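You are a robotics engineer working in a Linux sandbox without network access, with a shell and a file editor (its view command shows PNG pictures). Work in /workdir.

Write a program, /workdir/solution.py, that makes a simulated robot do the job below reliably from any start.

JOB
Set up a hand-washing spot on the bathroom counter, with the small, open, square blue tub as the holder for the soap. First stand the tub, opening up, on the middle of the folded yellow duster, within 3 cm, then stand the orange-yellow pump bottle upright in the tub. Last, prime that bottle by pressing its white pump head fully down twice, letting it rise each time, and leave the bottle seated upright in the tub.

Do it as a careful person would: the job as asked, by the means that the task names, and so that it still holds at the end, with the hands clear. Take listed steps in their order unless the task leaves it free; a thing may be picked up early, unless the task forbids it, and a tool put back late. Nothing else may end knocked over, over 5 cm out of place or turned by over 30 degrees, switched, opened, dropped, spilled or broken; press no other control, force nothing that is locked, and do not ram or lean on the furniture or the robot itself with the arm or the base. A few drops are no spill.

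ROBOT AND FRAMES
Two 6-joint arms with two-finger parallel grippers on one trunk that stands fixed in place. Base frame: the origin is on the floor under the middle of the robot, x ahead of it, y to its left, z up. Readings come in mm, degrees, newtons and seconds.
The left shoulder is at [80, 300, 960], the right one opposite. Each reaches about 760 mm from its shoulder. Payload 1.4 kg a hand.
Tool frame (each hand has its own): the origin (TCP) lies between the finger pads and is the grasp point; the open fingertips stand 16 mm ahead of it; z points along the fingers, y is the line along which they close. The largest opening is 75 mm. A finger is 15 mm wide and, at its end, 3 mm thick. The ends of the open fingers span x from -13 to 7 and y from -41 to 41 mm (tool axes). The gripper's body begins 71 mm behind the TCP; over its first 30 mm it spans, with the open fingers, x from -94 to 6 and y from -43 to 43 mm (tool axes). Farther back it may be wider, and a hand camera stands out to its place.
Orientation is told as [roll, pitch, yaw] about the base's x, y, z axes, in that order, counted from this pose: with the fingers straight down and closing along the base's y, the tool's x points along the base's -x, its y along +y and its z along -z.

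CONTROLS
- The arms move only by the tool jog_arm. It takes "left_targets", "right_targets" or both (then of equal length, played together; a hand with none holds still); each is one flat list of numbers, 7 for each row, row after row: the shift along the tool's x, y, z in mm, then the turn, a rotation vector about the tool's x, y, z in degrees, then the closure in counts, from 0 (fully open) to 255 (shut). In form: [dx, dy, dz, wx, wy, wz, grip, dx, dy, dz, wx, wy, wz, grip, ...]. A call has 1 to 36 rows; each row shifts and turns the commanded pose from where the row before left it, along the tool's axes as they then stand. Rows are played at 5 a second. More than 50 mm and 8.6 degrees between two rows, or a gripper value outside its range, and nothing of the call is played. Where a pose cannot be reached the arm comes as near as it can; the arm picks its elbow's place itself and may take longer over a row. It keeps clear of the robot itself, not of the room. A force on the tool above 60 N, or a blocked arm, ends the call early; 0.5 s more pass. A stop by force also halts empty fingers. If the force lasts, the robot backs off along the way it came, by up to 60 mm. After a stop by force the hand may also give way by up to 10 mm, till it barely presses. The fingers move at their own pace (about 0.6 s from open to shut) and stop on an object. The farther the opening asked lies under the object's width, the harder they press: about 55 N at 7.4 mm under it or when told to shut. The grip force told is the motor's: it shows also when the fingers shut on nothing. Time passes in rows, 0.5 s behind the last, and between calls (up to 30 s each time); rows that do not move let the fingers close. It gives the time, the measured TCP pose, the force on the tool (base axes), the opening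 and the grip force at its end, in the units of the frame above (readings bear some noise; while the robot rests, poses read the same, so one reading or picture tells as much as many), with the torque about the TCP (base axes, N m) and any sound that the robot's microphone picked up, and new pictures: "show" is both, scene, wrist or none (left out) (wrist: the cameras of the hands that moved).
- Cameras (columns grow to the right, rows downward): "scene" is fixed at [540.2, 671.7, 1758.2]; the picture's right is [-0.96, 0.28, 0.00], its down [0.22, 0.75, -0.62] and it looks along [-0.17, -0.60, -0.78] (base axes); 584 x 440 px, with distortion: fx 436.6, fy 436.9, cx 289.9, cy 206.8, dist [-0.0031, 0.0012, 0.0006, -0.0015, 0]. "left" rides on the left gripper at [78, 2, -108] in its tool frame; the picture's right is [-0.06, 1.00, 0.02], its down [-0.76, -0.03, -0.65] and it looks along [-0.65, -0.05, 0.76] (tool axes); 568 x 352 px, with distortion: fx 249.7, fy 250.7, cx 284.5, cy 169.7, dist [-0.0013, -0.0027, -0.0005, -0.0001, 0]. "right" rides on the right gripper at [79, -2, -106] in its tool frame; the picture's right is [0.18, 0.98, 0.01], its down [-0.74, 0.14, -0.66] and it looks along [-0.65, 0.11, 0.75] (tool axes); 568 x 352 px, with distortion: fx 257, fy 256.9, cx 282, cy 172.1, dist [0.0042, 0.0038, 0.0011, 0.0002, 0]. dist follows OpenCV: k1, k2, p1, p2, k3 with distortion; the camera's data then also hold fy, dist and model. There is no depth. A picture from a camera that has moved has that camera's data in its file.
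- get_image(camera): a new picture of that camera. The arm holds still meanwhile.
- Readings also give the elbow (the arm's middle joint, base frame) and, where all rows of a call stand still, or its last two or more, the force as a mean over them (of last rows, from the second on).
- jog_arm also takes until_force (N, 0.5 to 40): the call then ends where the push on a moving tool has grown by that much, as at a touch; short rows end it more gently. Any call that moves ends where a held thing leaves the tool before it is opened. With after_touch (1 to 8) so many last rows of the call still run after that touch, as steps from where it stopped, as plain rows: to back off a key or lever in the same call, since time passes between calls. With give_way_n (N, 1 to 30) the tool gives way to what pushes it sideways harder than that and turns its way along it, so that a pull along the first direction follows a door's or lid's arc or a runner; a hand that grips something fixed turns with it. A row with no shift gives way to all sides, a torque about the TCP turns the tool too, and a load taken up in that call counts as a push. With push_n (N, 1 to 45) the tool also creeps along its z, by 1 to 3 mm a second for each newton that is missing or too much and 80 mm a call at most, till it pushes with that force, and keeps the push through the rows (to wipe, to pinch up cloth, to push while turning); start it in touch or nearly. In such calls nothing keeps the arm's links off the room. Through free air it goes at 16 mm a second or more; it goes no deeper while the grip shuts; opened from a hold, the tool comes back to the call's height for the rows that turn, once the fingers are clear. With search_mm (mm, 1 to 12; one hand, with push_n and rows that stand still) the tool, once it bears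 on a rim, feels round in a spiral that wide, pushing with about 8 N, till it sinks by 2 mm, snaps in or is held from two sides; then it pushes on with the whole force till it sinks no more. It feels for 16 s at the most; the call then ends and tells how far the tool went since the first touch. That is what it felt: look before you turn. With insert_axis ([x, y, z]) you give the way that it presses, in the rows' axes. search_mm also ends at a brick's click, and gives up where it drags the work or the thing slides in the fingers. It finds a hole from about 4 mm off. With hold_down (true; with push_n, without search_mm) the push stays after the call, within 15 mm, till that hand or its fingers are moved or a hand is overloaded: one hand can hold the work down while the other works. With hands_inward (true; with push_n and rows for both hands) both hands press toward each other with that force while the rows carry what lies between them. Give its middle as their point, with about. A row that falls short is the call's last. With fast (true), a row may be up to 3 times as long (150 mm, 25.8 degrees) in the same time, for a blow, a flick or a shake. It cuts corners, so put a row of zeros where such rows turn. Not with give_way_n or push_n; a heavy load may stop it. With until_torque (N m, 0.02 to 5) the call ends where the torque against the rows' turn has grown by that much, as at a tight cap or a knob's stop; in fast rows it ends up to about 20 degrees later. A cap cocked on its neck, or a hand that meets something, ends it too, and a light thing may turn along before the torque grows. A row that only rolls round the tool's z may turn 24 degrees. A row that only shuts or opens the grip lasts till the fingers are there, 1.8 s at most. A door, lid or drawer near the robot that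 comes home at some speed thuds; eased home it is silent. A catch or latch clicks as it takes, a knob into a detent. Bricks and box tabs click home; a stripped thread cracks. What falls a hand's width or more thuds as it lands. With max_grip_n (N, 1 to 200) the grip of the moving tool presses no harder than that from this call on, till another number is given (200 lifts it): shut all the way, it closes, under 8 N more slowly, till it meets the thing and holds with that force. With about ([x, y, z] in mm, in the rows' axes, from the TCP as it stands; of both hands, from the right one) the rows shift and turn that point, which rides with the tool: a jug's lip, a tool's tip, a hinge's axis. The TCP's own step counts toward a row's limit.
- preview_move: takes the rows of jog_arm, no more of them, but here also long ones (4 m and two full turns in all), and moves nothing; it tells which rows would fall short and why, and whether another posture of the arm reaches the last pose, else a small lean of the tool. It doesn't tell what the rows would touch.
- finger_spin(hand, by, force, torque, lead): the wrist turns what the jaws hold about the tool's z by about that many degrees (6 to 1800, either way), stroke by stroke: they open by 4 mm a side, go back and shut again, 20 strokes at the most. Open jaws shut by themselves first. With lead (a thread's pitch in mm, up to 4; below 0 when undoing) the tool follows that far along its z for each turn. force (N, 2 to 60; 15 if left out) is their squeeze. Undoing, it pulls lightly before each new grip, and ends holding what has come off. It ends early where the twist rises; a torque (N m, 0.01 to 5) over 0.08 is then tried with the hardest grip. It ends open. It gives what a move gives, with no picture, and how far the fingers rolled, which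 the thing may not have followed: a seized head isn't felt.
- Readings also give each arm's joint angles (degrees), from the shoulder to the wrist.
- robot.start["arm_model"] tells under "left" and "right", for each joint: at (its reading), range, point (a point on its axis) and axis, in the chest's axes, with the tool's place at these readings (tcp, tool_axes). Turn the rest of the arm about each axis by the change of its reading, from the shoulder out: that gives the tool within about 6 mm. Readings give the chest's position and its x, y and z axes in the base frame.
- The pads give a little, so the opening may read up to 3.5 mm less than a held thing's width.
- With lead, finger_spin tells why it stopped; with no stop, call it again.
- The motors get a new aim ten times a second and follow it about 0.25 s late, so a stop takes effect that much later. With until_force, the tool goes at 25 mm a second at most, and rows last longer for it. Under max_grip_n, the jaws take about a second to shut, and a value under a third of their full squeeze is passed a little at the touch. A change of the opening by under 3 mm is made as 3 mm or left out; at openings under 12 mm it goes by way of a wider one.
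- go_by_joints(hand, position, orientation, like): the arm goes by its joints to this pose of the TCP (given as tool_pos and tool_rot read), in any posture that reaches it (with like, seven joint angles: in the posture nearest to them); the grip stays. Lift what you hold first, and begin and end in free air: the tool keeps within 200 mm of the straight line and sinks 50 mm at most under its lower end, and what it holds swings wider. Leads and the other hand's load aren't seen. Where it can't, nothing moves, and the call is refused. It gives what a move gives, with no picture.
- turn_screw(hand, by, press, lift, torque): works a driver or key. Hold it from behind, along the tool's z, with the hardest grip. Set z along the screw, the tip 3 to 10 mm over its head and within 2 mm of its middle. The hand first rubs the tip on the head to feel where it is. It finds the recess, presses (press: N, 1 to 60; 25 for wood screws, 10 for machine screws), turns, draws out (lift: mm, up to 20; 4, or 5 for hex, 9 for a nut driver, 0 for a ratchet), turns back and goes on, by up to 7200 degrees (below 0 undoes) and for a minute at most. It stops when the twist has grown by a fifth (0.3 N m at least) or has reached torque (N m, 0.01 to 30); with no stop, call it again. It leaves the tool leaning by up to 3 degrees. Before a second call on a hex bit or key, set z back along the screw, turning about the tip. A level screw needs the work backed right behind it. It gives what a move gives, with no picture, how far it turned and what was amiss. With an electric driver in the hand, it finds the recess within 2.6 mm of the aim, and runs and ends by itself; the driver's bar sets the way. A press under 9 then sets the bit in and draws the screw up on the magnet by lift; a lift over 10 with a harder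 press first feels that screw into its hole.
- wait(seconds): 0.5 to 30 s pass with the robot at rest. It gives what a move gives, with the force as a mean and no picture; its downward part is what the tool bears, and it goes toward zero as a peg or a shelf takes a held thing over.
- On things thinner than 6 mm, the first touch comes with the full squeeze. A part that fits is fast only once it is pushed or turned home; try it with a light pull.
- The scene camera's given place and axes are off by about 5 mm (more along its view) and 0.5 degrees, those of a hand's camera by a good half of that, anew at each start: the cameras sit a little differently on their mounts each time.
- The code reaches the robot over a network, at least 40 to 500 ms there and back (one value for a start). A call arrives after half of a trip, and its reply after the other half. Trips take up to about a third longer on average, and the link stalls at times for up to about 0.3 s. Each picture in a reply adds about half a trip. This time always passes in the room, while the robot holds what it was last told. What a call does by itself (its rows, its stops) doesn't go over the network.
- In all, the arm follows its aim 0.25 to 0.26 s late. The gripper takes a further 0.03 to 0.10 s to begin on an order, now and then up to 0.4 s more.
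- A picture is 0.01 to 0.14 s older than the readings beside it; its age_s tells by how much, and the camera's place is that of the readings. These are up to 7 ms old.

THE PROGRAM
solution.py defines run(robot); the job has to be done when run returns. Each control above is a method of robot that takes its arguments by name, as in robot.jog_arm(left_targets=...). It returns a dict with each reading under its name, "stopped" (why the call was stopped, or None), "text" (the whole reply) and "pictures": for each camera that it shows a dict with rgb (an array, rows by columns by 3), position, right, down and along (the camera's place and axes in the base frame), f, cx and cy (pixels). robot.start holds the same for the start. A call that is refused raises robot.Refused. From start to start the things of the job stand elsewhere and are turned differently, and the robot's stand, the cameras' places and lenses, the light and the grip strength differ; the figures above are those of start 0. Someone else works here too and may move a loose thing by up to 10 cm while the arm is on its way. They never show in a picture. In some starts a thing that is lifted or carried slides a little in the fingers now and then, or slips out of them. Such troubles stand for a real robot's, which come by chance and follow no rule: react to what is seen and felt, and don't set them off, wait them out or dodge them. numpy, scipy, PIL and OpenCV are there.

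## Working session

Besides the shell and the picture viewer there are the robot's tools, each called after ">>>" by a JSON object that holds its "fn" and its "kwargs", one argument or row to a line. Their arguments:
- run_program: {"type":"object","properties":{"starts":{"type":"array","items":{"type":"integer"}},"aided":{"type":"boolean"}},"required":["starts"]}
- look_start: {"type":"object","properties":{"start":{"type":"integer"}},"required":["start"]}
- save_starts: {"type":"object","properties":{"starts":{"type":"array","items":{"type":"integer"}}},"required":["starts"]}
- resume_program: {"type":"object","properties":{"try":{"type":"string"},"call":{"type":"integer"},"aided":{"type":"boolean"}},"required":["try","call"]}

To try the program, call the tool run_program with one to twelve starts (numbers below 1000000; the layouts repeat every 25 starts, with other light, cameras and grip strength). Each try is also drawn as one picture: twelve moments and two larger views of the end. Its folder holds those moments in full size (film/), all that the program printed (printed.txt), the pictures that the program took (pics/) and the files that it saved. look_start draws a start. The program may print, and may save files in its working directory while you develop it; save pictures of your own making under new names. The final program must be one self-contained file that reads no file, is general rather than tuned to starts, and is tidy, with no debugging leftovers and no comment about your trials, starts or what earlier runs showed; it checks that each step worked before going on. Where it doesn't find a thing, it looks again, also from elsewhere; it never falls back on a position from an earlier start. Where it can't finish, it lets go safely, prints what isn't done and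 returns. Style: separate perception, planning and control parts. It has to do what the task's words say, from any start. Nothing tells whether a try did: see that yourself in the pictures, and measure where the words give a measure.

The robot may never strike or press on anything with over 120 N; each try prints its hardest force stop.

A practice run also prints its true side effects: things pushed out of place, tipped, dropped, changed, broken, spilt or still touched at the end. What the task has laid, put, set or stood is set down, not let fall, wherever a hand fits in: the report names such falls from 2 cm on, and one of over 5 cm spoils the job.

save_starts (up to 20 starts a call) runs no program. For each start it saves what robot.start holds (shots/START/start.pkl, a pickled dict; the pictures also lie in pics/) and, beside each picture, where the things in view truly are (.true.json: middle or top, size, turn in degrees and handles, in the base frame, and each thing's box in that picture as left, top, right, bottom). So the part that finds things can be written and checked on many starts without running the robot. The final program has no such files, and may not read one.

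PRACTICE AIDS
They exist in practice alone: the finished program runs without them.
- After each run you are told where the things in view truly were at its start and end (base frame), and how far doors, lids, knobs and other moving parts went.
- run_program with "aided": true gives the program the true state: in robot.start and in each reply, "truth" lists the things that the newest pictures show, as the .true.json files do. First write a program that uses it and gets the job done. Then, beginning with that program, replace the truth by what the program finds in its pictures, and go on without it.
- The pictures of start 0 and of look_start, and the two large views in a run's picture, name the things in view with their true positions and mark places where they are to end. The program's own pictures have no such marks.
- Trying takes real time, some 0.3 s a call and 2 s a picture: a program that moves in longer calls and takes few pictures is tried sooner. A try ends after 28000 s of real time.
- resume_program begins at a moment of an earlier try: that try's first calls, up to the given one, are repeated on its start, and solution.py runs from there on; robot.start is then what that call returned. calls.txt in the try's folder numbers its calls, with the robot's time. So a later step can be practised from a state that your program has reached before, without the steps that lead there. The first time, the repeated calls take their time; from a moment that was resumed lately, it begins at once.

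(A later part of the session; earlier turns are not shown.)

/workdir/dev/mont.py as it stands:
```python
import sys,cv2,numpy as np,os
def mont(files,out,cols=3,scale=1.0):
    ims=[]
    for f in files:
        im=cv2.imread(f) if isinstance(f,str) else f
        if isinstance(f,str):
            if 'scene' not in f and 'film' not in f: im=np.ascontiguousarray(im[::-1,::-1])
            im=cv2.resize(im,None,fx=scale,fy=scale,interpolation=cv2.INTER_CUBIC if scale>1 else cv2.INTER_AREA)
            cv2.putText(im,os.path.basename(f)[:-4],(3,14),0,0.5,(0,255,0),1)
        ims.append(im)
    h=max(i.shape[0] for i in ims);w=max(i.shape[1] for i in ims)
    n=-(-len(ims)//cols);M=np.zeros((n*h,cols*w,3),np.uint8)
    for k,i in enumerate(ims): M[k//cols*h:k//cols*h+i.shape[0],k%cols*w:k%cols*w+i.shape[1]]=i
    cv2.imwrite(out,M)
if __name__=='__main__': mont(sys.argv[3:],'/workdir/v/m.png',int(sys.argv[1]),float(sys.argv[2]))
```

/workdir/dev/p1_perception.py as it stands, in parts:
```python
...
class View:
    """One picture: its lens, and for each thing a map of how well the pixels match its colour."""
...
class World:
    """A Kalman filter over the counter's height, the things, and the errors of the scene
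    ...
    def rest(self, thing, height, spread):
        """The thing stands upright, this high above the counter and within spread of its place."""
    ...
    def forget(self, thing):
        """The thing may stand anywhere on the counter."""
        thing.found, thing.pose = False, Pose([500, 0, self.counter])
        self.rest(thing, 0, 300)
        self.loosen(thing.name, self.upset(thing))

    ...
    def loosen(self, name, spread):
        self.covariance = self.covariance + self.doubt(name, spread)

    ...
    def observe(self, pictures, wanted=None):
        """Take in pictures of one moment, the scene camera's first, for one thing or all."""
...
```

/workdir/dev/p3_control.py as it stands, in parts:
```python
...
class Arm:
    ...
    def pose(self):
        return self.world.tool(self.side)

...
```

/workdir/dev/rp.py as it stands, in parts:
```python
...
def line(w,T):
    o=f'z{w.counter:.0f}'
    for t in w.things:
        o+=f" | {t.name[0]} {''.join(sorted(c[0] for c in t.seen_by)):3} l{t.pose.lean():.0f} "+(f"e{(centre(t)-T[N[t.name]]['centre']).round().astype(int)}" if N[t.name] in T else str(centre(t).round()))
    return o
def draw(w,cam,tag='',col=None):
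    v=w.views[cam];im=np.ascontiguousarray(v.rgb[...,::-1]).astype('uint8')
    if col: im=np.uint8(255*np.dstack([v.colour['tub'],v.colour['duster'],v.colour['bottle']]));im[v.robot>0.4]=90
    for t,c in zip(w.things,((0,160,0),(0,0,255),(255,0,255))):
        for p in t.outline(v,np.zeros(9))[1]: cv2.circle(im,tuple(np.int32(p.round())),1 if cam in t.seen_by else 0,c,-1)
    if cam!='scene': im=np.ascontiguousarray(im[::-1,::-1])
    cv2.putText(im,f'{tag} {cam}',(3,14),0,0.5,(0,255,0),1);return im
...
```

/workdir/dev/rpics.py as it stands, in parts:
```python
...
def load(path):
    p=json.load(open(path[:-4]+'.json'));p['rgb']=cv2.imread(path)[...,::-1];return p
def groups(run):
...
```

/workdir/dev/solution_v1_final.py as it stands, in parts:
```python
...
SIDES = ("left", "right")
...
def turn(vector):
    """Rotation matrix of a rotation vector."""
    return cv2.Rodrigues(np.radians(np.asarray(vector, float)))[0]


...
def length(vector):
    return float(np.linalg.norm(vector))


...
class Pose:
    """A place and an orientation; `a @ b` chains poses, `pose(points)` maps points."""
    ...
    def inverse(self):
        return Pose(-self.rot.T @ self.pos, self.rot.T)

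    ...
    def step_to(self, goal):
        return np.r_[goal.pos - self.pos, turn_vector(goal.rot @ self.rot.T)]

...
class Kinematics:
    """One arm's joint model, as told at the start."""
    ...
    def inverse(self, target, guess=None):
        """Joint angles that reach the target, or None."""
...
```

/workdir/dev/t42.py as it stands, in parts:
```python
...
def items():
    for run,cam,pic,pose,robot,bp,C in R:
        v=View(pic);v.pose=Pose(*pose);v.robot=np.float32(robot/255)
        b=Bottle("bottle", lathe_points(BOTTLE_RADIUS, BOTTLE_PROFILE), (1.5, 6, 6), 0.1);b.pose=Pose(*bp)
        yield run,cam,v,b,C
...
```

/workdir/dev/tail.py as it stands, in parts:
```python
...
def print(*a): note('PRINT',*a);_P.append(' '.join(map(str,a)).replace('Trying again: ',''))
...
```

View /workdir/v/m.png

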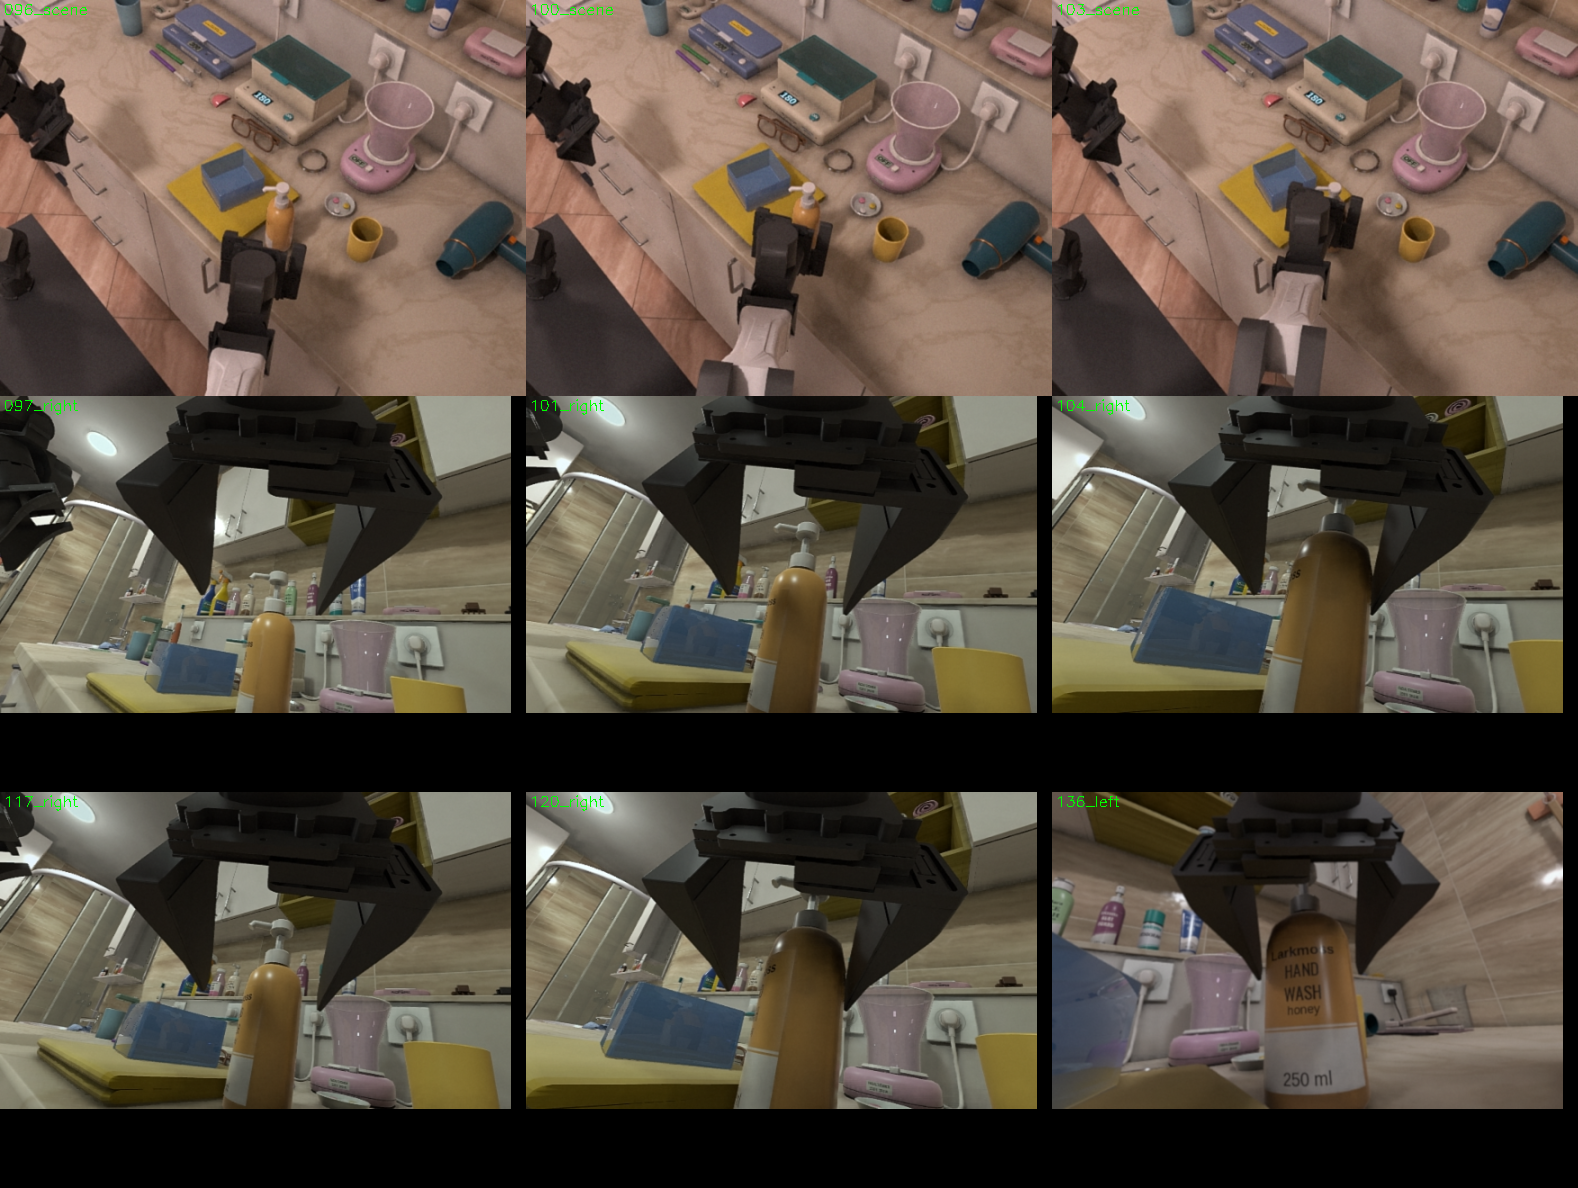

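```bash
cd /workdir/dev && cp ../solution.py solution_v2_final.py && cat build.sh tail.py rp.py && sh build.sh tail.py
```

```text
cd /workdir/dev; cat p0_head.py p1_perception.py p2_planning.py p3_control.py "$@" > ../solution.py


# ---- development hooks
import pickle, time, traceback
np.set_printoptions(precision=1, suppress=True, linewidth=250)
_N={'tub':'detergent cup','bottle':'hand wash pump bottle','duster':'folded duster'}
_LOG=[];_T={};_OUT=[]
def note(*a): _OUT.append(f'[{len(_LOG)}] '+' '.join(str(x) for x in a))
_S={'arm_model': {'left': {'at': [-0.26, 26.62, 0.0, 93.15, 60.33, 90.44, -0.31], 'range': [[-148.0, 173.0], [-88.0, 118.0], [0.0, 0.0], [2.0, 175.0], [-88.0, 88.0], [2.0, 178.0], [-118.0, 118.0]], 'point': [[60.0, 300.0, -40.9], [80.0, 300.1, 0.0], [80.0, 300.1, 0.0], [198.3, 300.6, 236.0], [440.8, 301.7, 166.4], [480.1, 301.9, 92.4], [440.5, 302.0, 57.1]], 'axis': [[0.0, 0.0, -1.0], [-0.0045, 1.0, 0.0], [0.0, 0.0, 0.0], [-0.0045, 1.0, 0.0], [-0.0045, 1.0, 0.0], [1.0, 0.0045, -0.0019], [0.0019, -0.0076, 1.0]], 'slides': [False, False, False, False, False, False, False], 'tcp': [396.3, 303.0, -73.8], 'tool_axes': [[-1.0, 0.001, 0.0019], [0.001, 1.0, 0.0076], [-0.0019, 0.0076, -1.0]]}, 'right': {'at': [0.32, 7.93, 0.0, 118.38, 53.61, 90.32, -0.32], 'range': [[-148.0, 173.0], [-88.0, 118.0], [0.0, 0.0], [2.0, 175.0], [-88.0, 88.0], [2.0, 178.0], [-118.0, 118.0]], 'point': [[60.0, -300.0, -40.9], [80.0, -299.9, 0.0], [80.0, -299.9, 0.0], [116.4, -299.7, 261.5], [349.4, -298.4, 164.7], [389.0, -298.2, 90.8], [349.5, -298.6, 55.4]], 'axis': [[0.0, 0.0, 1.0], [-0.0055, 1.0, 0.0], [0.0, 0.0, 0.0], [-0.0055, 1.0, 0.0], [-0.0055, 1.0, 0.0], [-1.0, -0.0055, -0.0013], [0.0014, -0.0056, -1.0]], 'slides': [False, False, False, False, False, False, False], 'tcp':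 [305.7, -299.8, -75.6], 'tool_axes': [[-0.9999, -0.011, -0.0013], [-0.011, 0.9999, -0.0056], [0.0014, -0.0056, -1.0]]}}, 'chest position': [0.1, -0.1, 960.0], 'chest axes': [[1.0, 0.0, 0.0], [0.0, 1.0, 0.0], [0.0, 0.0, 1.0]]}
class _Rec:
    def __init__(s,r):
        s.r=r;s.start=dict(r.start);s.Refused=r.Refused
        if len(s.start.get('pictures') or {})<3: s.start['pictures']={c:r.get_image(camera=c)['pictures'][c] for c in('scene','left','right')}
        if 'arm_model' not in s.start: s.start.update(_S)
    def __getattr__(s,n):
        def f(**k):
            r=getattr(s.r,n)(**k);_LOG.append((n,k,r));_T.update({x['name']:x for x in r.get('truth') or []})
            for key in r:
                if 'sound' in key or 'hear' in key or 'reach' in key: note('!!',key,r[key])
            if r.get('stopped'): note('!! stopped',r['stopped'])
            return r
        return f
def _hook(cls,name,after=None,before=None):
    if not hasattr(cls,name): return
    o=getattr(cls,name)
    def f(s,*a,**k):
        if before: before(s,*a,**k)
        try: r=o(s,*a,**k)
        except Trouble as e:
            if not hasattr(e,'n'): e.n=1;note('TROUBLE in',name,e)
            raise
        if after: after(s,r,*a,**k)
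        return r
    setattr(cls,name,f)
def _obs(w,r,p,wanted=None):
    if wanted: return
    o=f'  see z{w.counter:.0f}'
    for t in w.things:
        c=t.pose(t.points[:,2].max()/2*UP if t.name!='bottle' else 68*UP);o+=f" | {t.name[0]} {''.join(sorted(c[0] for c in t.seen_by)):3} {c.round().astype(int)} l{t.pose.lean():.1f}"
        if _N[t.name] in _T: x=_T[_N[t.name]];o+=f" e{(c-x['centre']).round().astype(int)} L{x.get('tilt','')}"
    note(o)
def _arm(n): return lambda a,r,*x,**k: note(' ',n,a.side[0],a.pose.pos,'lag',a.world.told[a.side].pos-a.aim.pos,'f',a.reading('wrist_force'),'w',a.reading('width'),'' if r is None else np.round(r,1),'t',a.reply['time_s'])
_EV=[];_D=[0]
def _ev(name):
    o=getattr(World,name)
    def f(s,*a,**k):
        if _D[0]==0 and name!='__init__': _EV.append((len(_LOG),name,[x.name if isinstance(x,Thing) else x for x in a],dict(_T)))
        _D[0]+=1
        try: return o(s,*a,**k)
        finally: _D[0]-=1
    setattr(World,name,f)
for _n in('__init__','observe','follow','hold','rest','loosen','strain','unsettle','forget','map_clutter','lose'):
    if hasattr(World,_n): _ev(_n)
_hook(World,'observe',_obs)
_hook(Planner,'presser',lambda p,r:note('presser',r))
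_hook(World,'loosen',lambda w,r,n,sp:note('  loosen',n) if _LOG and sp[0] in(60,10,10.5) else 0)
for _n in('move','settle','grip','lower_onto'): _hook(Arm,_n,_arm(_n))
_hook(Planner,'route',lambda p,r,*a,**k:note('  route',[x.pos.round().tolist() for x in r]) if len(r)>1 else 0)
_hook(Planner,'transfer',lambda p,r,*a:note('transfer',r[0].thing.name,r[0].side,round(r[0].azimuth),r[0].tilt,r[0].wall,r[1],round(r[2])))
for _n in('pick','put','park','prime','stroke','recover','search'): _hook(Job,_n,before=(lambda n:lambda *a,**k:note(n))(_n))
_hook(Job,'heel_on_bottle',lambda j,r,side:note('  heel',j.world.bottle.nominal(np.zeros(9),j.world.tool(side)(HEEL[side])),'f',j.arms[side].reading('wrist_force'),'told',j.arms[side].told(HEEL[side]),'' if j.world.bottle.seen_by else 'UNSEEN','now',_T.get('hand wash pump bottle pump',{}).get('now'),'L',_T.get('hand wash pump bottle',{}).get('tilt'),_T.get('hand wash pump bottle pump',{}).get('handles')))
_hook(Job,'touch_pump',lambda j,r,*a:note('  touched'))
_P=[];_print=print
def print(*a): note('PRINT',*a);_P.append(' '.join(map(str,a)).replace('Trying again: ',''))
_run=run
def run(robot):
    t=time.process_time()
    robot=_Rec(robot)
    try: _run(robot)
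    except Exception: note(traceback.format_exc());print('CRASH',traceback.format_exc()[-300:])
    finally:
        _print(' / '.join(f'{k[:300]} x{len(list(g))}' for k,g in itertools.groupby(_P)))
        note('cpu',time.process_time()-t)
        open('notes.txt','w').write('\n'.join(_OUT)+'\n');pickle.dump((robot.start,_LOG,_EV),open('log.pkl','wb'))
import pickle,sys,time
exec(''.join(open('/workdir/dev/'+f).read() for f in('p0_head.py','p1_perception.py','p2_planning.py')))
from mont import mont
np.set_printoptions(precision=1,suppress=True,linewidth=220)
N={'tub':'detergent cup','bottle':'hand wash pump bottle','duster':'folded duster'}
def centre(t): return t.pose(t.points[:,2].max()/2*UP if t.name!='bottle' else 68*UP)
def replay(run,until=1e9,cb=None):
    s,L,EV=pickle.load(open(f'/workdir/runs/{run}/log.pkl','rb'))
    o=World.true_up_mount
    if len(s.get('pictures') or {})<3:
        s['pictures']={c:EV[0][2][0]['scene'] for c in SIDES};World.true_up_mount=lambda *a:0
    w=World(s);World.true_up_mount=o
    for i,n,a,T in EV:
        if i>until: break
        getattr(w,n)(*[getattr(w,x) if isinstance(x,str) and x in N and n!='loosen' else x for x in a]);w.T=T
        if n=='observe' and cb: cb(w,i,a[0],T)
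    return s,w
def line(w,T):
    o=f'z{w.counter:.0f}'
    for t in w.things:
        o+=f" | {t.name[0]} {''.join(sorted(c[0] for c in t.seen_by)):3} l{t.pose.lean():.0f} "+(f"e{(centre(t)-T[N[t.name]]['centre']).round().astype(int)}" if N[t.name] in T else str(centre(t).round()))
    return o
def draw(w,cam,tag='',col=None):
    v=w.views[cam];im=np.ascontiguousarray(v.rgb[...,::-1]).astype('uint8')
    if col: im=np.uint8(255*np.dstack([v.colour['tub'],v.colour['duster'],v.colour['bottle']]));im[v.robot>0.4]=90
    for t,c in zip(w.things,((0,160,0),(0,0,255),(255,0,255))):
        for p in t.outline(v,np.zeros(9))[1]: cv2.circle(im,tuple(np.int32(p.round())),1 if cam in t.seen_by else 0,c,-1)
    if cam!='scene': im=np.ascontiguousarray(im[::-1,::-1])
    cv2.putText(im,f'{tag} {cam}',(3,14),0,0.5,(0,255,0),1);return im
if __name__=='__main__':
    ims=[]
    for spec in sys.argv[1:]:
        run,cs=spec.split(':');want={}
        for c in cs.split(','):
            k=int(''.join(x for x in c if x.isdigit()));want[k]=''.join(x for x in c if not x.isdigit())
        def cb(w,i,p,T):
            if i in want:
                print(run,i,line(w,T))
                for cam in p:
                    if cam[0] in want[i]: ims.append(draw(w,cam,f'{run} {i}'))
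                    if cam[0].upper() in want[i]: ims.append(draw(w,cam,f'{run} {i}',1))
        replay(run,max(want),cb)
    if ims: mont(ims,'/workdir/v/m.png',min(3,len(ims)))
```

>>> {"fn": "run_program", "kwargs": {
  "starts": [163],
  "aided": true
}}

```text
start 163: the program ran to its end; ended at 166 s after 159 calls; force stops 0; side effects: none; picture: runs/037_start163/film.png
truly, at the start (base frame, mm): detergent cup middle [473.0, -136.0, 911.0], turned -170.0 degrees; folded duster middle [499.0, 179.0, 893.0]; hand wash pump bottle middle [491.0, 33.0, 952.0], turned -134.0 degrees; washer cup top [473.0, -136.0, 888.0], turned -170.0 degrees; hand wash pump bottle pump middle [487.0, 37.0, 1047.0], slid to -0.0 (shut 0.0, open 12.0); spectacles middle [648.0, 271.0, 904.0], turned -82.0 degrees; rinsing cup middle [595.0, -89.0, 921.0], turned 61.0 degrees; dental retainer middle [663.0, 427.0, 888.0], turned 1.0 degrees; ultrasonic cleaner start button middle [712.0, 237.0, 931.0], slid to -0.0 (shut 0.0, open 3.0); silver bangle middle [691.0, 135.0, 888.0], turned 1.0 degrees; counter top right drawer middle [620.0, -519.0, 715.0], slid to 0.0 (shut 0.0, open 391.0); counter left door middle [425.0, 258.0, 471.0], turned to 0.0 degrees (shut 0.0, open 105.0); tablet middle [629.0, 5.0, 890.0], turned -124.0 degrees; tablet middle [647.0, 24.0, 890.0], turned -16.0 degrees; pill dish middle [644.0, 12.0, 889.0], turned -16.0 degrees; toothbrush middle [642.0, 591.0, 892.0], turned -91.0 degrees
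truly, at the end (base frame, mm): detergent cup middle [500.0, 180.0, 923.0], turned -103.0 degrees; folded duster middle [499.0, 179.0, 892.0]; hand wash pump bottle middle [494.0, 187.0, 968.0], turned -123.0 degrees; washer cup top [500.0, 180.0, 900.0], turned -103.0 degrees; hand wash pump bottle pump middle [489.0, 191.0, 1063.0], slid to -0.0 (shut 0.0, open 12.0); spectacles middle [648.0, 271.0, 904.0], turned -82.0 degrees; dental retainer middle [663.0, 427.0, 888.0], turned 1.0 degrees
truly, parts that move: hand wash pump bottle pump slides from 0 (shut) to 12 (open) mm: -0 at the start, -0 to 12 on the way, -0 at the end; ultrasonic cleaner start button slides from 0 (shut) to 3 (open) mm: -0 at the start, -0 to -0 on the way, -0 at the end; counter top right drawer slides from 0 (shut) to 391 (open) mm: 0 at the start, 0 to 0 on the way, 0 at the end; counter left door turns from 0 (shut) to 105 (open) degrees: 0 at the start, 0 to 0 on the way, 0 at the end; facial steamer switch slides from 0 (shut) to 12 (open) mm: 0 at the start, 0 to 0 on the way, 0 at the end; hair dryer switch slides from 0 (shut) to 18 (open) mm: 0 at the start, 0 to 0 on the way, 0 at the end; ultrasonic cleaner lid turns from 0 (shut) to 98 (open) degrees: -0 at the start, -0 to -0 on the way, -0 at the end
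the tub is not where it was x1 / Done. x1
```

```bash
cd /workdir/dev && sh build.sh && cmp ../solution.py solution_v2_final.py && ls ../runs | tail -2 && ls ../runs/037_start163
```

```text
036_start174
037_start163
calls.txt
film
film.png
log.pkl
notes.txt
pics
printed.txt
solution.py
```

```bash
cd /workdir/dev && cat > t60.py <<'E'
from rpics import *
run='036_start163'
s=pickle.load(open(f'/workdir/runs/037_start163/log.pkl','rb'))[0]
G=groups(run)
p0={c:load(f) for c,f in G[0][1].items()}
print([np.array(p0[k]['position'])-s['pictures'][k]['position'] for k in p0])
w=World(s);M={k:w.told[k].inverse()@View(s['pictures'][k]).told for k in SIDES};ims=[]
o=World.loosen
def lo(w,n,sp):
    if sp[0] in(60,10,10.5): print('   loosen',n)
    o(w,n,sp)
World.loosen=lo
ol=World.locate
def loc(w,t,c,v):
    b=w.bottle.pose.pos.copy();r=ol(w,t,c,v)
    if n>=96 and r: print('     ',t.name,c,w.bottle.pose.pos-b,w.bottle.stretch)
    return r
World.locate=loc
for n,g in G:
    if 8<n<92: continue
    if n>137: break
    if n==92: w.forget(w.tub);w.rest(w.tub,16,300)
    p={c:load(f) for c,f in g.items()}
    for k in SIDES:
        if k in p:
            told=View(p[k]).told@M[k].inverse();st=w.told[k].step_to(told)
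            w.loosen(k,np.sqrt((length(st[:3])+3*length(st[3:]))/100)*w.HAND_DRIFT);w.told[k]=told
            K=Kinematics(s,k);j=K.inverse(told)
            if j is not None:
                link=Pose()
                for pt,ax,an in list(zip(K.points,K.axes,j-K.home))[:2]:
                    R=turn(ax*an);link=link@Pose(pt-R@pt,R)
                w.elbow[k]=link(K.points[2])
    w.observe(p if n else {'scene':p['scene']});print(n,line(w,{}))
    if n in(100,103,119): ims+=[draw(w,'scene',str(n)),draw(w,'right',str(n)),draw(w,'right',str(n),1)]
mont(ims,'/workdir/v/m.png',3)
E
python t60.py
```

```text
[array([0., 0., 0.]), array([0., 0., 0.]), array([0., 0., 0.])]
0 z857 | d s   l0 [502. 207. 867.] | t s   l0 [ 479. -112.  885.] | b s   l0 [495.  59. 925.]
4 z879 | d lrs l0 [497. 189. 889.] | t lrs l0 [ 475. -124.  907.] | b lrs l0 [490.  44. 947.]
   loosen tub
92 z880 | d lrs l0 [495. 189. 890.] | t lrs l1 [496. 190. 928.] | b lrs l0 [488.  44. 948.]
      duster scene [-0. -0.  0.] [-0.2 -1.2  8.4]
      tub scene [ 0.2 -0.3  0.1] [-0.2 -1.2  8.4]
      bottle scene [ 0.2  0.  -0. ] [-0.2 -1.   8.5]
      tub right [2.7 1.4 0.3] [-0.2 -0.9  8.5]
      bottle right [-2.6 -0.4  0.8] [ 0.1 -0.8  8.9]
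96 z882 | d s   l0 [496. 189. 891.] | t rs  l1 [497. 190. 929.] | b rs  l0 [488.  45. 949.]
      duster scene [-0.  0.  0.] [ 0.1 -0.8  8.8]
      tub scene [ 0.1 -0.2  0. ] [ 0.  -0.8  8.9]
      bottle scene [ 0.1 -0.3 -0. ] [ 0.  -0.6  8.9]
      tub right [-1.5 -0.8  0.9] [-0.2 -0.6  9. ]
      bottle right [-0.1 -0.2  0.4] [-0.2 -0.7  9. ]
100 z883 | d s   l0 [495. 188. 892.] | t rs  l1 [496. 189. 930.] | b rs  l0 [487.  44. 951.]
      duster scene [-0.  0.  0.] [-0.2 -0.7  9. ]
      tub scene [ 0.1 -0.   0.1] [-0.2 -0.7  9. ]
      tub right [-0.6 -0.1  0.4] [-0.4 -0.6  9.2]
      bottle right [ 0.8 -0.9  0.3] [-0.6 -0.8  9.2]
103 z884 | d s   l0 [494. 187. 893.] | t rs  l1 [494. 188. 931.] | b r   l0 [487.  43. 951.]
      duster scene [-0. -0. -0.] [-0.6 -0.8  9.2]
      tub scene [ 0.1 -0.   0.1] [-0.6 -0.8  9.2]
      bottle scene [-0.4  0.2 -0. ] [-0.6 -0.8  9.1]
      duster left [-0.1  0.   0.3] [-0.6 -0.8  9.1]
      tub left [ 0.3  0.  -0.2] [-0.6 -0.8  9.2]
      bottle left [-0.1 -0.1 -0. ] [-0.5 -0.6  9.2]
      bottle right [0.6 0.4 0.5] [-0.6 -0.8  9.3]
      tub right [-1.  -0.7  0.8] [-0.8 -0.5  9.2]
108 z885 | d ls  l0 [494. 186. 895.] | t lrs l1 [495. 187. 933.] | b lrs l0 [486.  42. 953.]
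      duster scene [-0.  0.  0.] [-0.8 -0.5  9.2]
      tub scene [ 0.1 -0.   0.1] [-0.8 -0.5  9.2]
      bottle scene [-0.1 -0.  -0. ] [-0.8 -0.6  9.2]
      tub right [0.6 0.7 0.9] [-0.9 -0.5  9.2]
      bottle right [-0.3 -0.1  0. ] [-0.8 -0.6  9.4]
112 z886 | d s   l0 [495. 186. 896.] | t rs  l1 [495. 187. 933.] | b rs  l0 [487.  43. 954.]
      duster scene [-0.  0.  0.] [-0.8 -0.6  9.4]
      tub scene [ 0.1 -0.   0.1] [-0.8 -0.6  9.4]
      bottle scene [-0.  -0.1 -0. ] [-0.8 -0.5  9.4]
      tub right [-0.8 -0.7  0.6] [-0.9 -0.5  9.4]
      bottle right [-0.2 -0.1  0.1] [-0.9 -0.4  9.5]
116 z887 | d s   l0 [494. 185. 896.] | t rs  l1 [494. 186. 934.] | b rs  l0 [486.  42. 955.]
      duster scene [-0.  0.  0.] [-0.9 -0.4  9.5]
      tub scene [ 0.  -0.   0.1] [-0.9 -0.4  9.5]
      tub right [-0.3  0.   0.2] [-1.  -0.3  9.5]
   loosen bottle
      bottle right [10.  -2.7 -0. ] [-1.  -0.4  8.1]
119 z887 | d s   l0 [494. 185. 897.] | t rs  l0 [494. 186. 934.] | b r   l0 [495.  39. 955.]
      duster scene [ 0. -0. -0.] [-1.  -0.4  8.1]
      tub scene [ 0.  -0.1  0.1] [-1.  -0.4  8.1]
      bottle scene [-9.4  1.   0.3] [-1.1 -1.5  9.7]
      duster left [-0.1  0.   0.2] [-1.1 -1.5  9.7]
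      tub left [ 0.3  0.1 -0.2] [-1.1 -1.5  9.7]
      bottle left [-0. -0. -0.] [-1.1 -1.3  9.9]
      tub right [0.6 0.4 0.4] [-1.  -1.1  9.9]
      bottle right [-0.7 -0.4  0.7] [-1.2 -1.3 10. ]
124 z888 | d ls  l0 [494. 184. 898.] | t lrs l1 [495. 185. 936.] | b lrs l0 [486.  40. 956.]
      duster scene [0. 0. 0.] [-1.2 -1.3 10. ]
      tub scene [0.  0.  0.1] [-1.2 -1.3 10.1]
      bottle scene [-0.3  0.3 -0. ] [-1.2 -1.1  9.8]
      tub left [-1.6  0.2  0.5] [-1.1 -1.   9.8]
      bottle left [-0.3 -0.   0.2] [-1.2 -0.4  9.5]
128 z889 | d s   l0 [493. 185. 899.] | t ls  l0 [493. 186. 936.] | b ls  l0 [484.  41. 957.]
      duster scene [0. 0. 0.] [-1.2 -0.4  9.5]
      bottle scene [-0.4  0.2  0. ] [-1.2 -0.6  9.3]
      tub scene [ 0. -0.  0.] [-1.2 -0.6  9.3]
      bottle left [ 0.  -0.1  0.3] [-1.2 -0.2  9.1]
      tub left [-0.1 -0.1  0. ] [-1.2 -0.1  9.1]
132 z889 | d s   l0 [493. 185. 899.] | t ls  l0 [493. 186. 937.] | b ls  l0 [484.  41. 957.]
      duster scene [0. 0. 0.] [-1.2 -0.1  9.1]
      bottle scene [-0.1  0.2  0. ] [-1.2 -0.1  9.2]
      bottle left [ 0.1  0.  -0.1] [-1.2 -0.2  9.4]
      tub left [-0.1 -0.   0.1] [-1.2 -0.2  9.4]
135 z889 | d s   l0 [493. 185. 899.] | t l   l0 [493. 186. 937.] | b ls  l0 [484.  41. 957.]
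```

View /workdir/v/m.png

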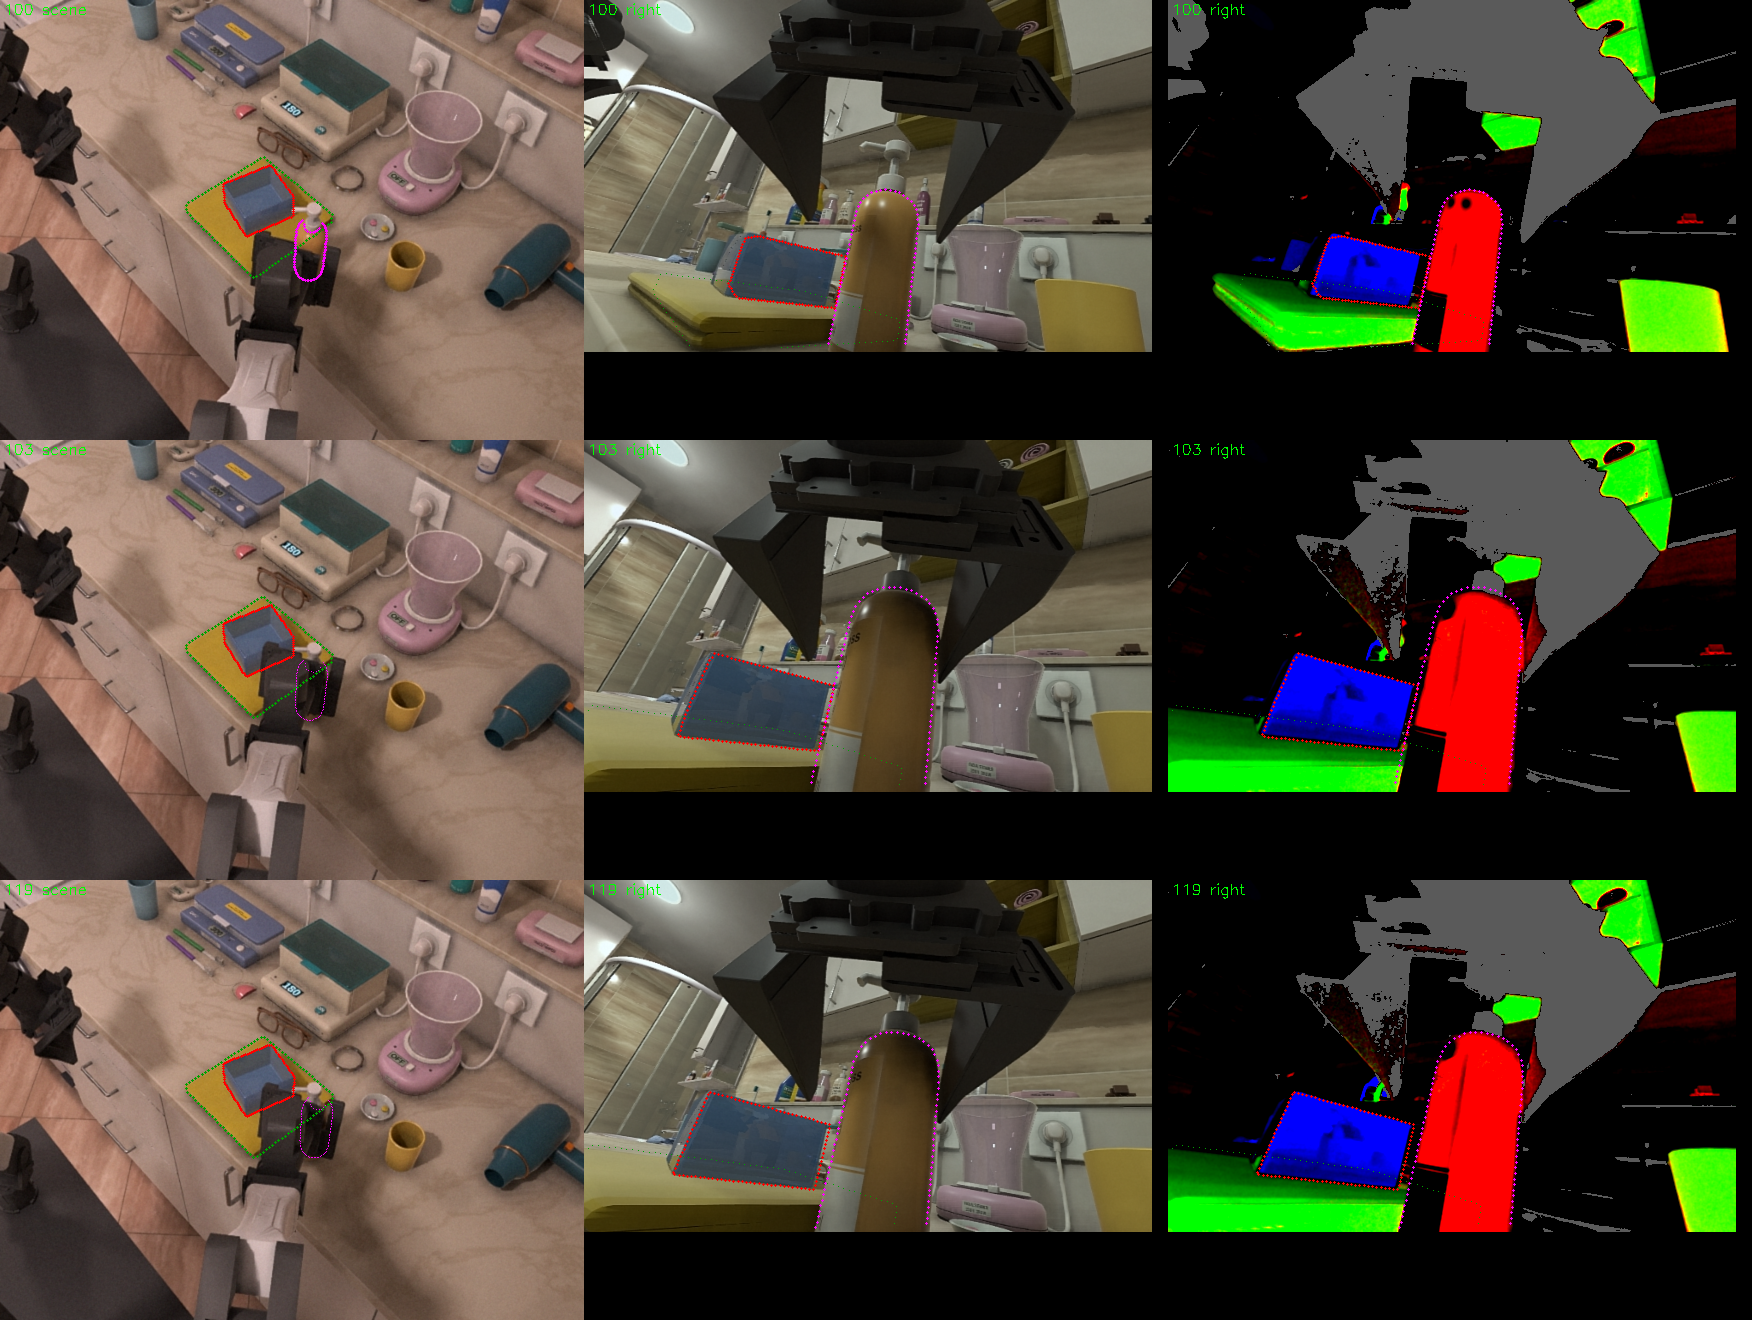

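```bash
cd /workdir/dev && cat > t61.py <<'E'
import glob,os,sys,cv2,numpy as np
from mont import mont
ims=[]
for run in sorted(glob.glob(f'/workdir/runs/{sys.argv[1]}_*')):
    F=sorted(glob.glob(run+'/pics/*.png'));N=[int(os.path.basename(f)[:3]) for f in F]
    sc=[i for i,f in enumerate(F) if 'scene' in f]
    a,b=max(zip(sc,sc[1:]),key=lambda p:p[1]-p[0]);a+=3
    G=[[a]]
    for i in range(a+1,b):
        if N[i]-N[i-1]==2: G[-1].append(i)
        else: G.append([i])
    print(os.path.basename(run),[(N[g[0]],N[g[-1]]) for g in G])
    S=sorted(sorted(G,key=lambda g:(len(g),g[0]))[-2:])
    for i in (S[0][-1],S[0][-1]+1,S[1][-1],S[1][-1]+1):
        im=cv2.imread(F[i])[::-1,::-1][40:200,190:390];im=np.uint8(255*(im/255.)**0.55)
        im=np.ascontiguousarray(im);cv2.putText(im,run[-3:]+' '+str(N[i]),(3,14),0,0.45,(0,255,0),1);ims.append(im)
mont(ims,'/workdir/v/m.png',8)
E
python t61.py 036
```

```text
036_start150 [(149, 153), (157, 163), (166, 166), (169, 169), (170, 170), (175, 175), (178, 184), (188, 188)]
036_start152 [(141, 145), (149, 153), (156, 158), (161, 161), (162, 164), (169, 175), (178, 178), (181, 181)]
036_start155 [(97, 97), (100, 100), (103, 103), (109, 113), (116, 122), (125, 127), (131, 131), (132, 134), (139, 139), (142, 150), (153, 155), (158, 158)]
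036_start158 [(88, 88), (91, 95), (98, 98), (101, 107), (110, 116), (120, 120), (121, 121), (131, 135), (138, 146), (149, 149), (152, 152)]
036_start161 [(140, 144), (148, 148), (151, 153), (156, 164), (167, 173), (178, 178), (179, 179), (183, 183), (186, 186), (189, 199), (202, 208), (212, 212)]
036_start163 [(168, 170), (173, 173), (178, 178), (183, 189), (192, 202), (207, 207), (208, 208), (211, 219), (222, 230), (235, 235)]
036_start165 [(146, 148), (151, 151), (159, 161), (164, 172), (176, 176), (177, 179), (183, 187), (190, 196), (199, 199)]
036_start167 [(127, 129), (133, 133), (139, 139), (142, 150), (153, 159), (163, 163), (164, 164), (174, 184), (187, 193), (197, 197)]
036_start169 [(132, 134), (138, 138), (142, 146), (149, 155), (159, 159), (160, 162), (166, 168), (171, 179), (183, 183)]
036_start171 [(141, 143), (147, 147), (151, 155), (158, 164), (168, 168), (169, 171), (175, 177), (180, 188), (192, 192)]
036_start173 [(120, 122), (127, 127), (134, 134), (137, 145), (148, 156), (162, 162), (163, 163), (167, 169), (172, 180), (183, 189), (195, 195)]
036_start174 [(141, 145), (148, 148), (152, 158), (161, 171), (175, 175), (176, 178), (183, 185), (188, 200), (203, 203), (206, 206)]
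```

View /workdir/v/m.png

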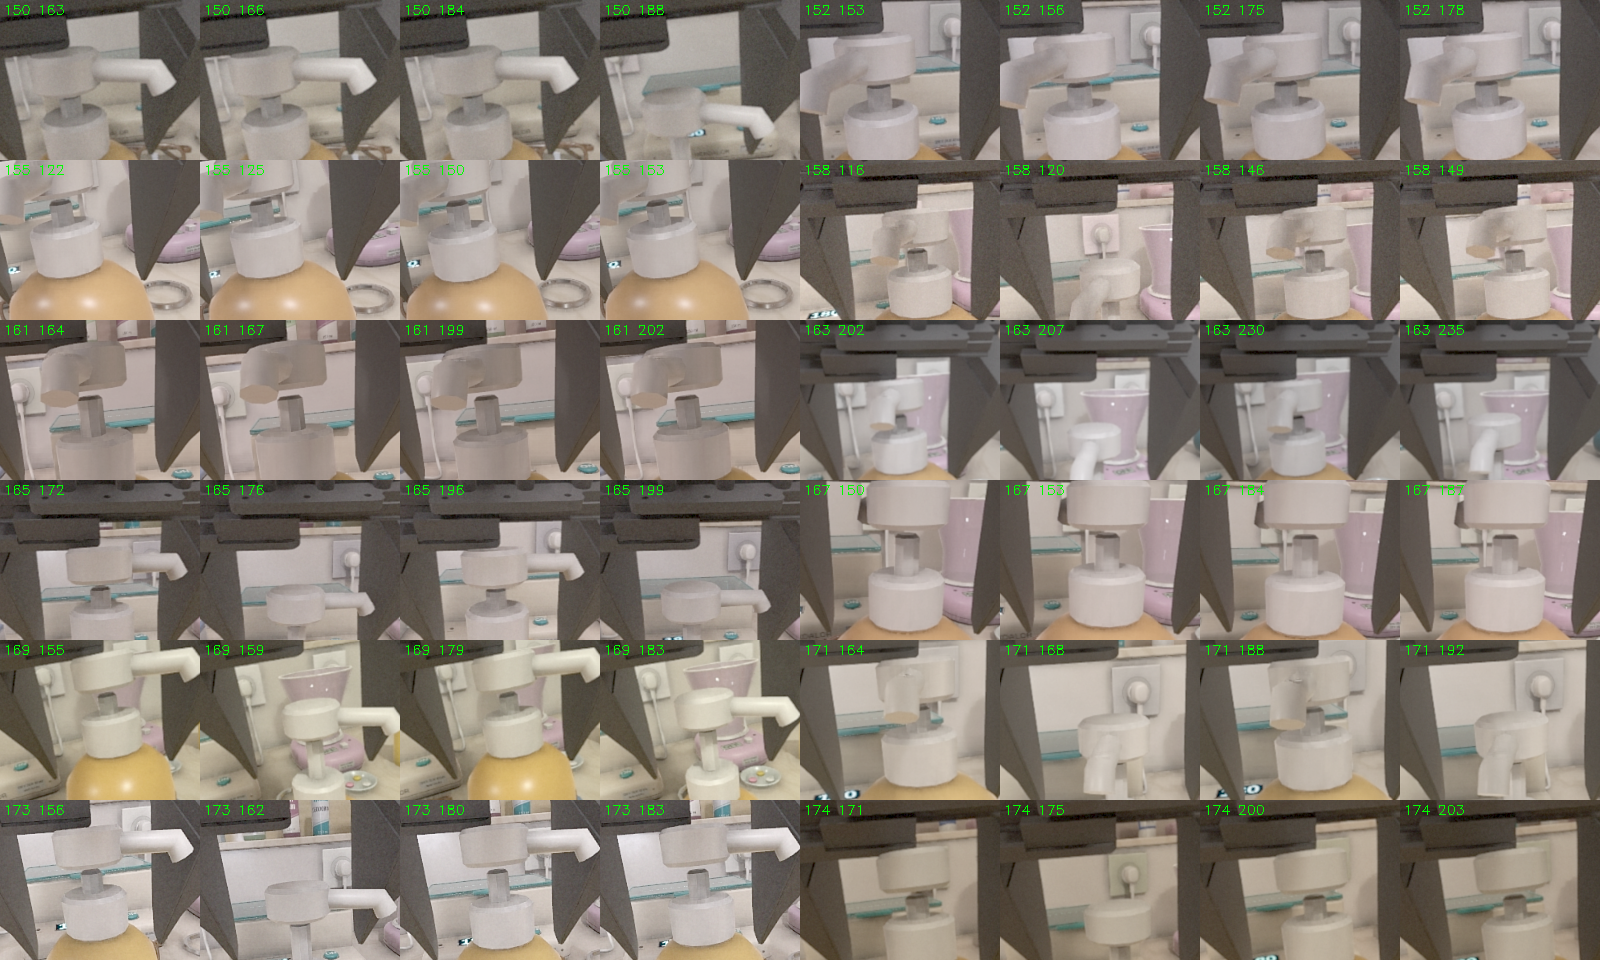

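```bash
cd /workdir/dev && cat > t61.py <<'E'
import glob,os,sys,cv2,numpy as np
from mont import mont
ims=[]
for run in sorted(glob.glob(f'/workdir/runs/{sys.argv[1]}_*')):
    F=sorted(glob.glob(run+'/pics/*.png'));N=[int(os.path.basename(f)[:3]) for f in F]
    sc=[i for i,f in enumerate(F) if 'scene' in f]
    a,b=max(zip(sc,sc[1:]),key=lambda p:p[1]-p[0]);a+=3
    k=[i for i in range(a+1,b-1) if N[i+1]==N[i]+1][0]
    for i,t in zip((k-1,k,b-2,b-1),('down1','up1','down2','up2')):
        im=cv2.imread(F[i])[::-1,::-1][30:240,190:390];im=np.uint8(255*(im/255.)**0.55)
        im=np.ascontiguousarray(im);cv2.putText(im,run[-3:]+' '+t,(3,14),0,0.45,(0,255,0),1);ims.append(im)
mont(ims,'/workdir/v/m.png',8)
E
python t61.py 036
```

```text
(no output)
```

View /workdir/v/m.png

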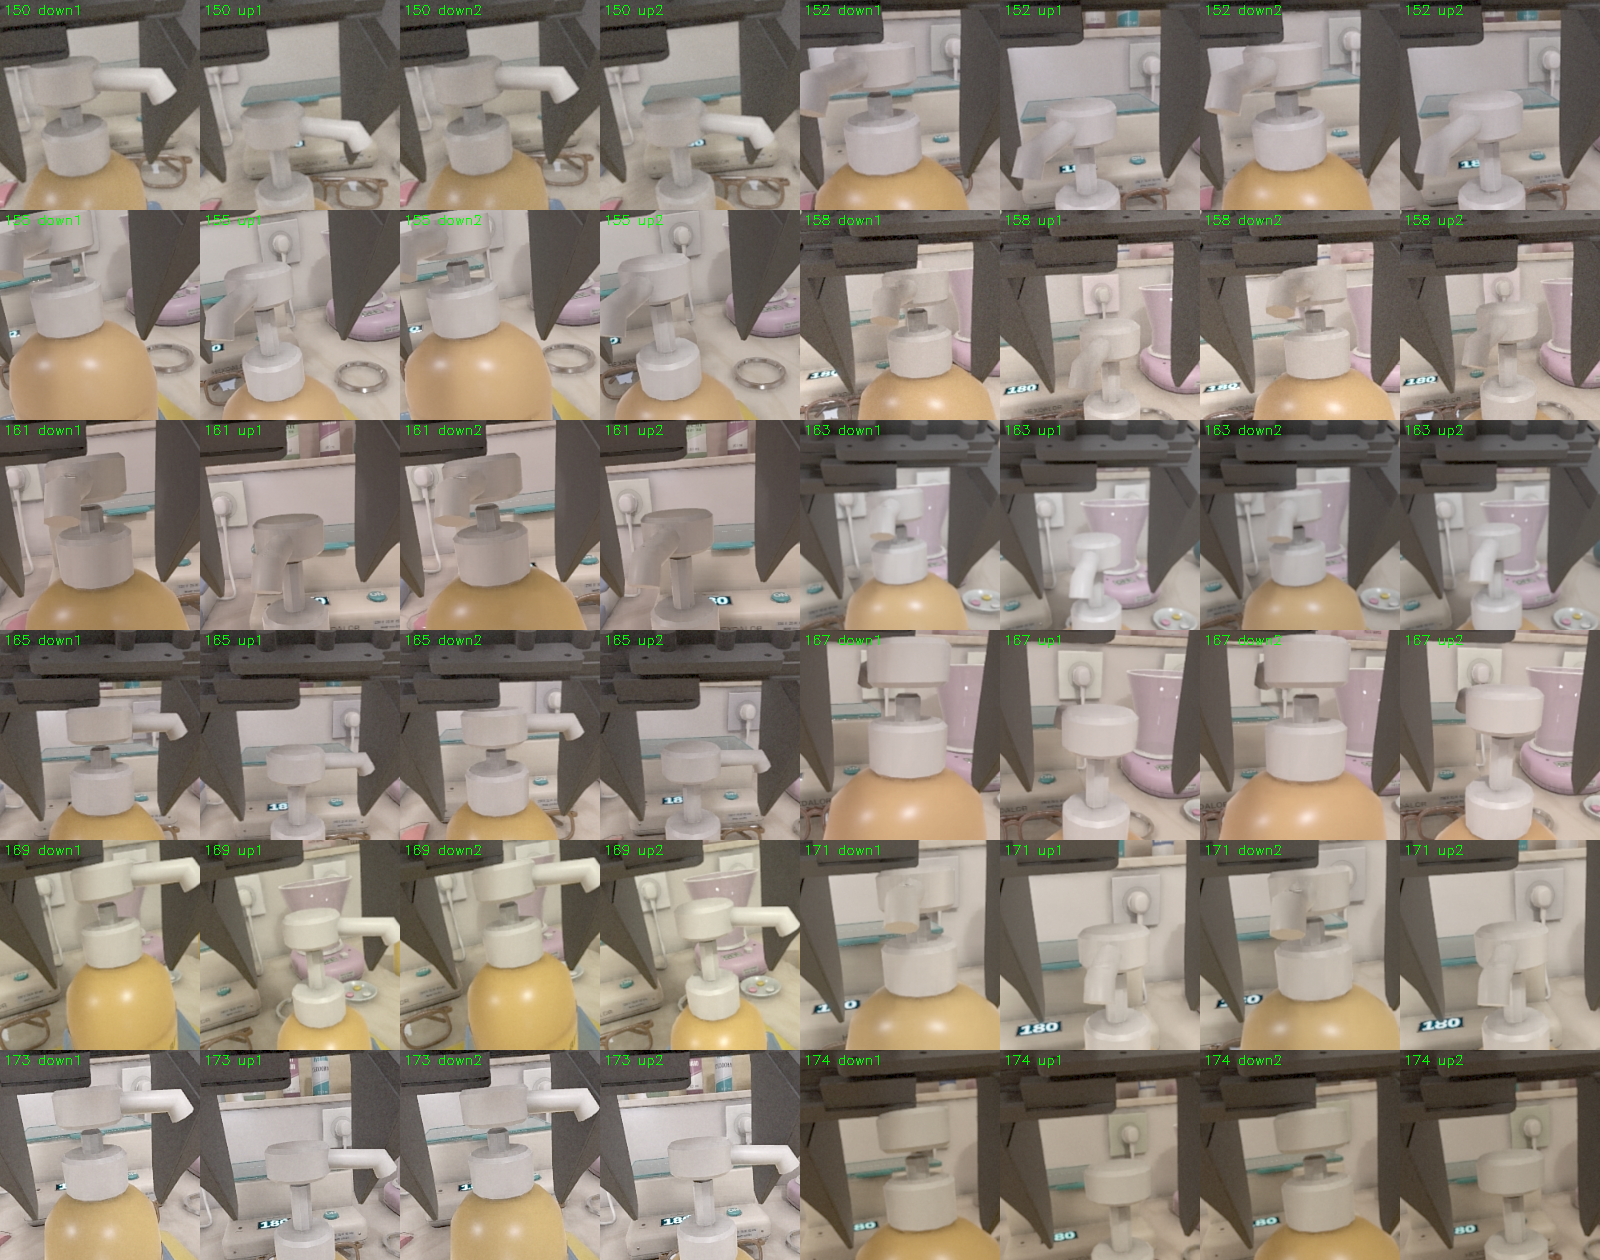

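```bash
cd /workdir && cmp solution.py runs/036_start150/solution.py && echo same && ls runs | sed 's/.*start//' | sort -n | uniq | awk '$1>=140' | tr '\n' ' '
```

```text
same
150 152 155 158 161 163 165 167 169 171 173 174 
```

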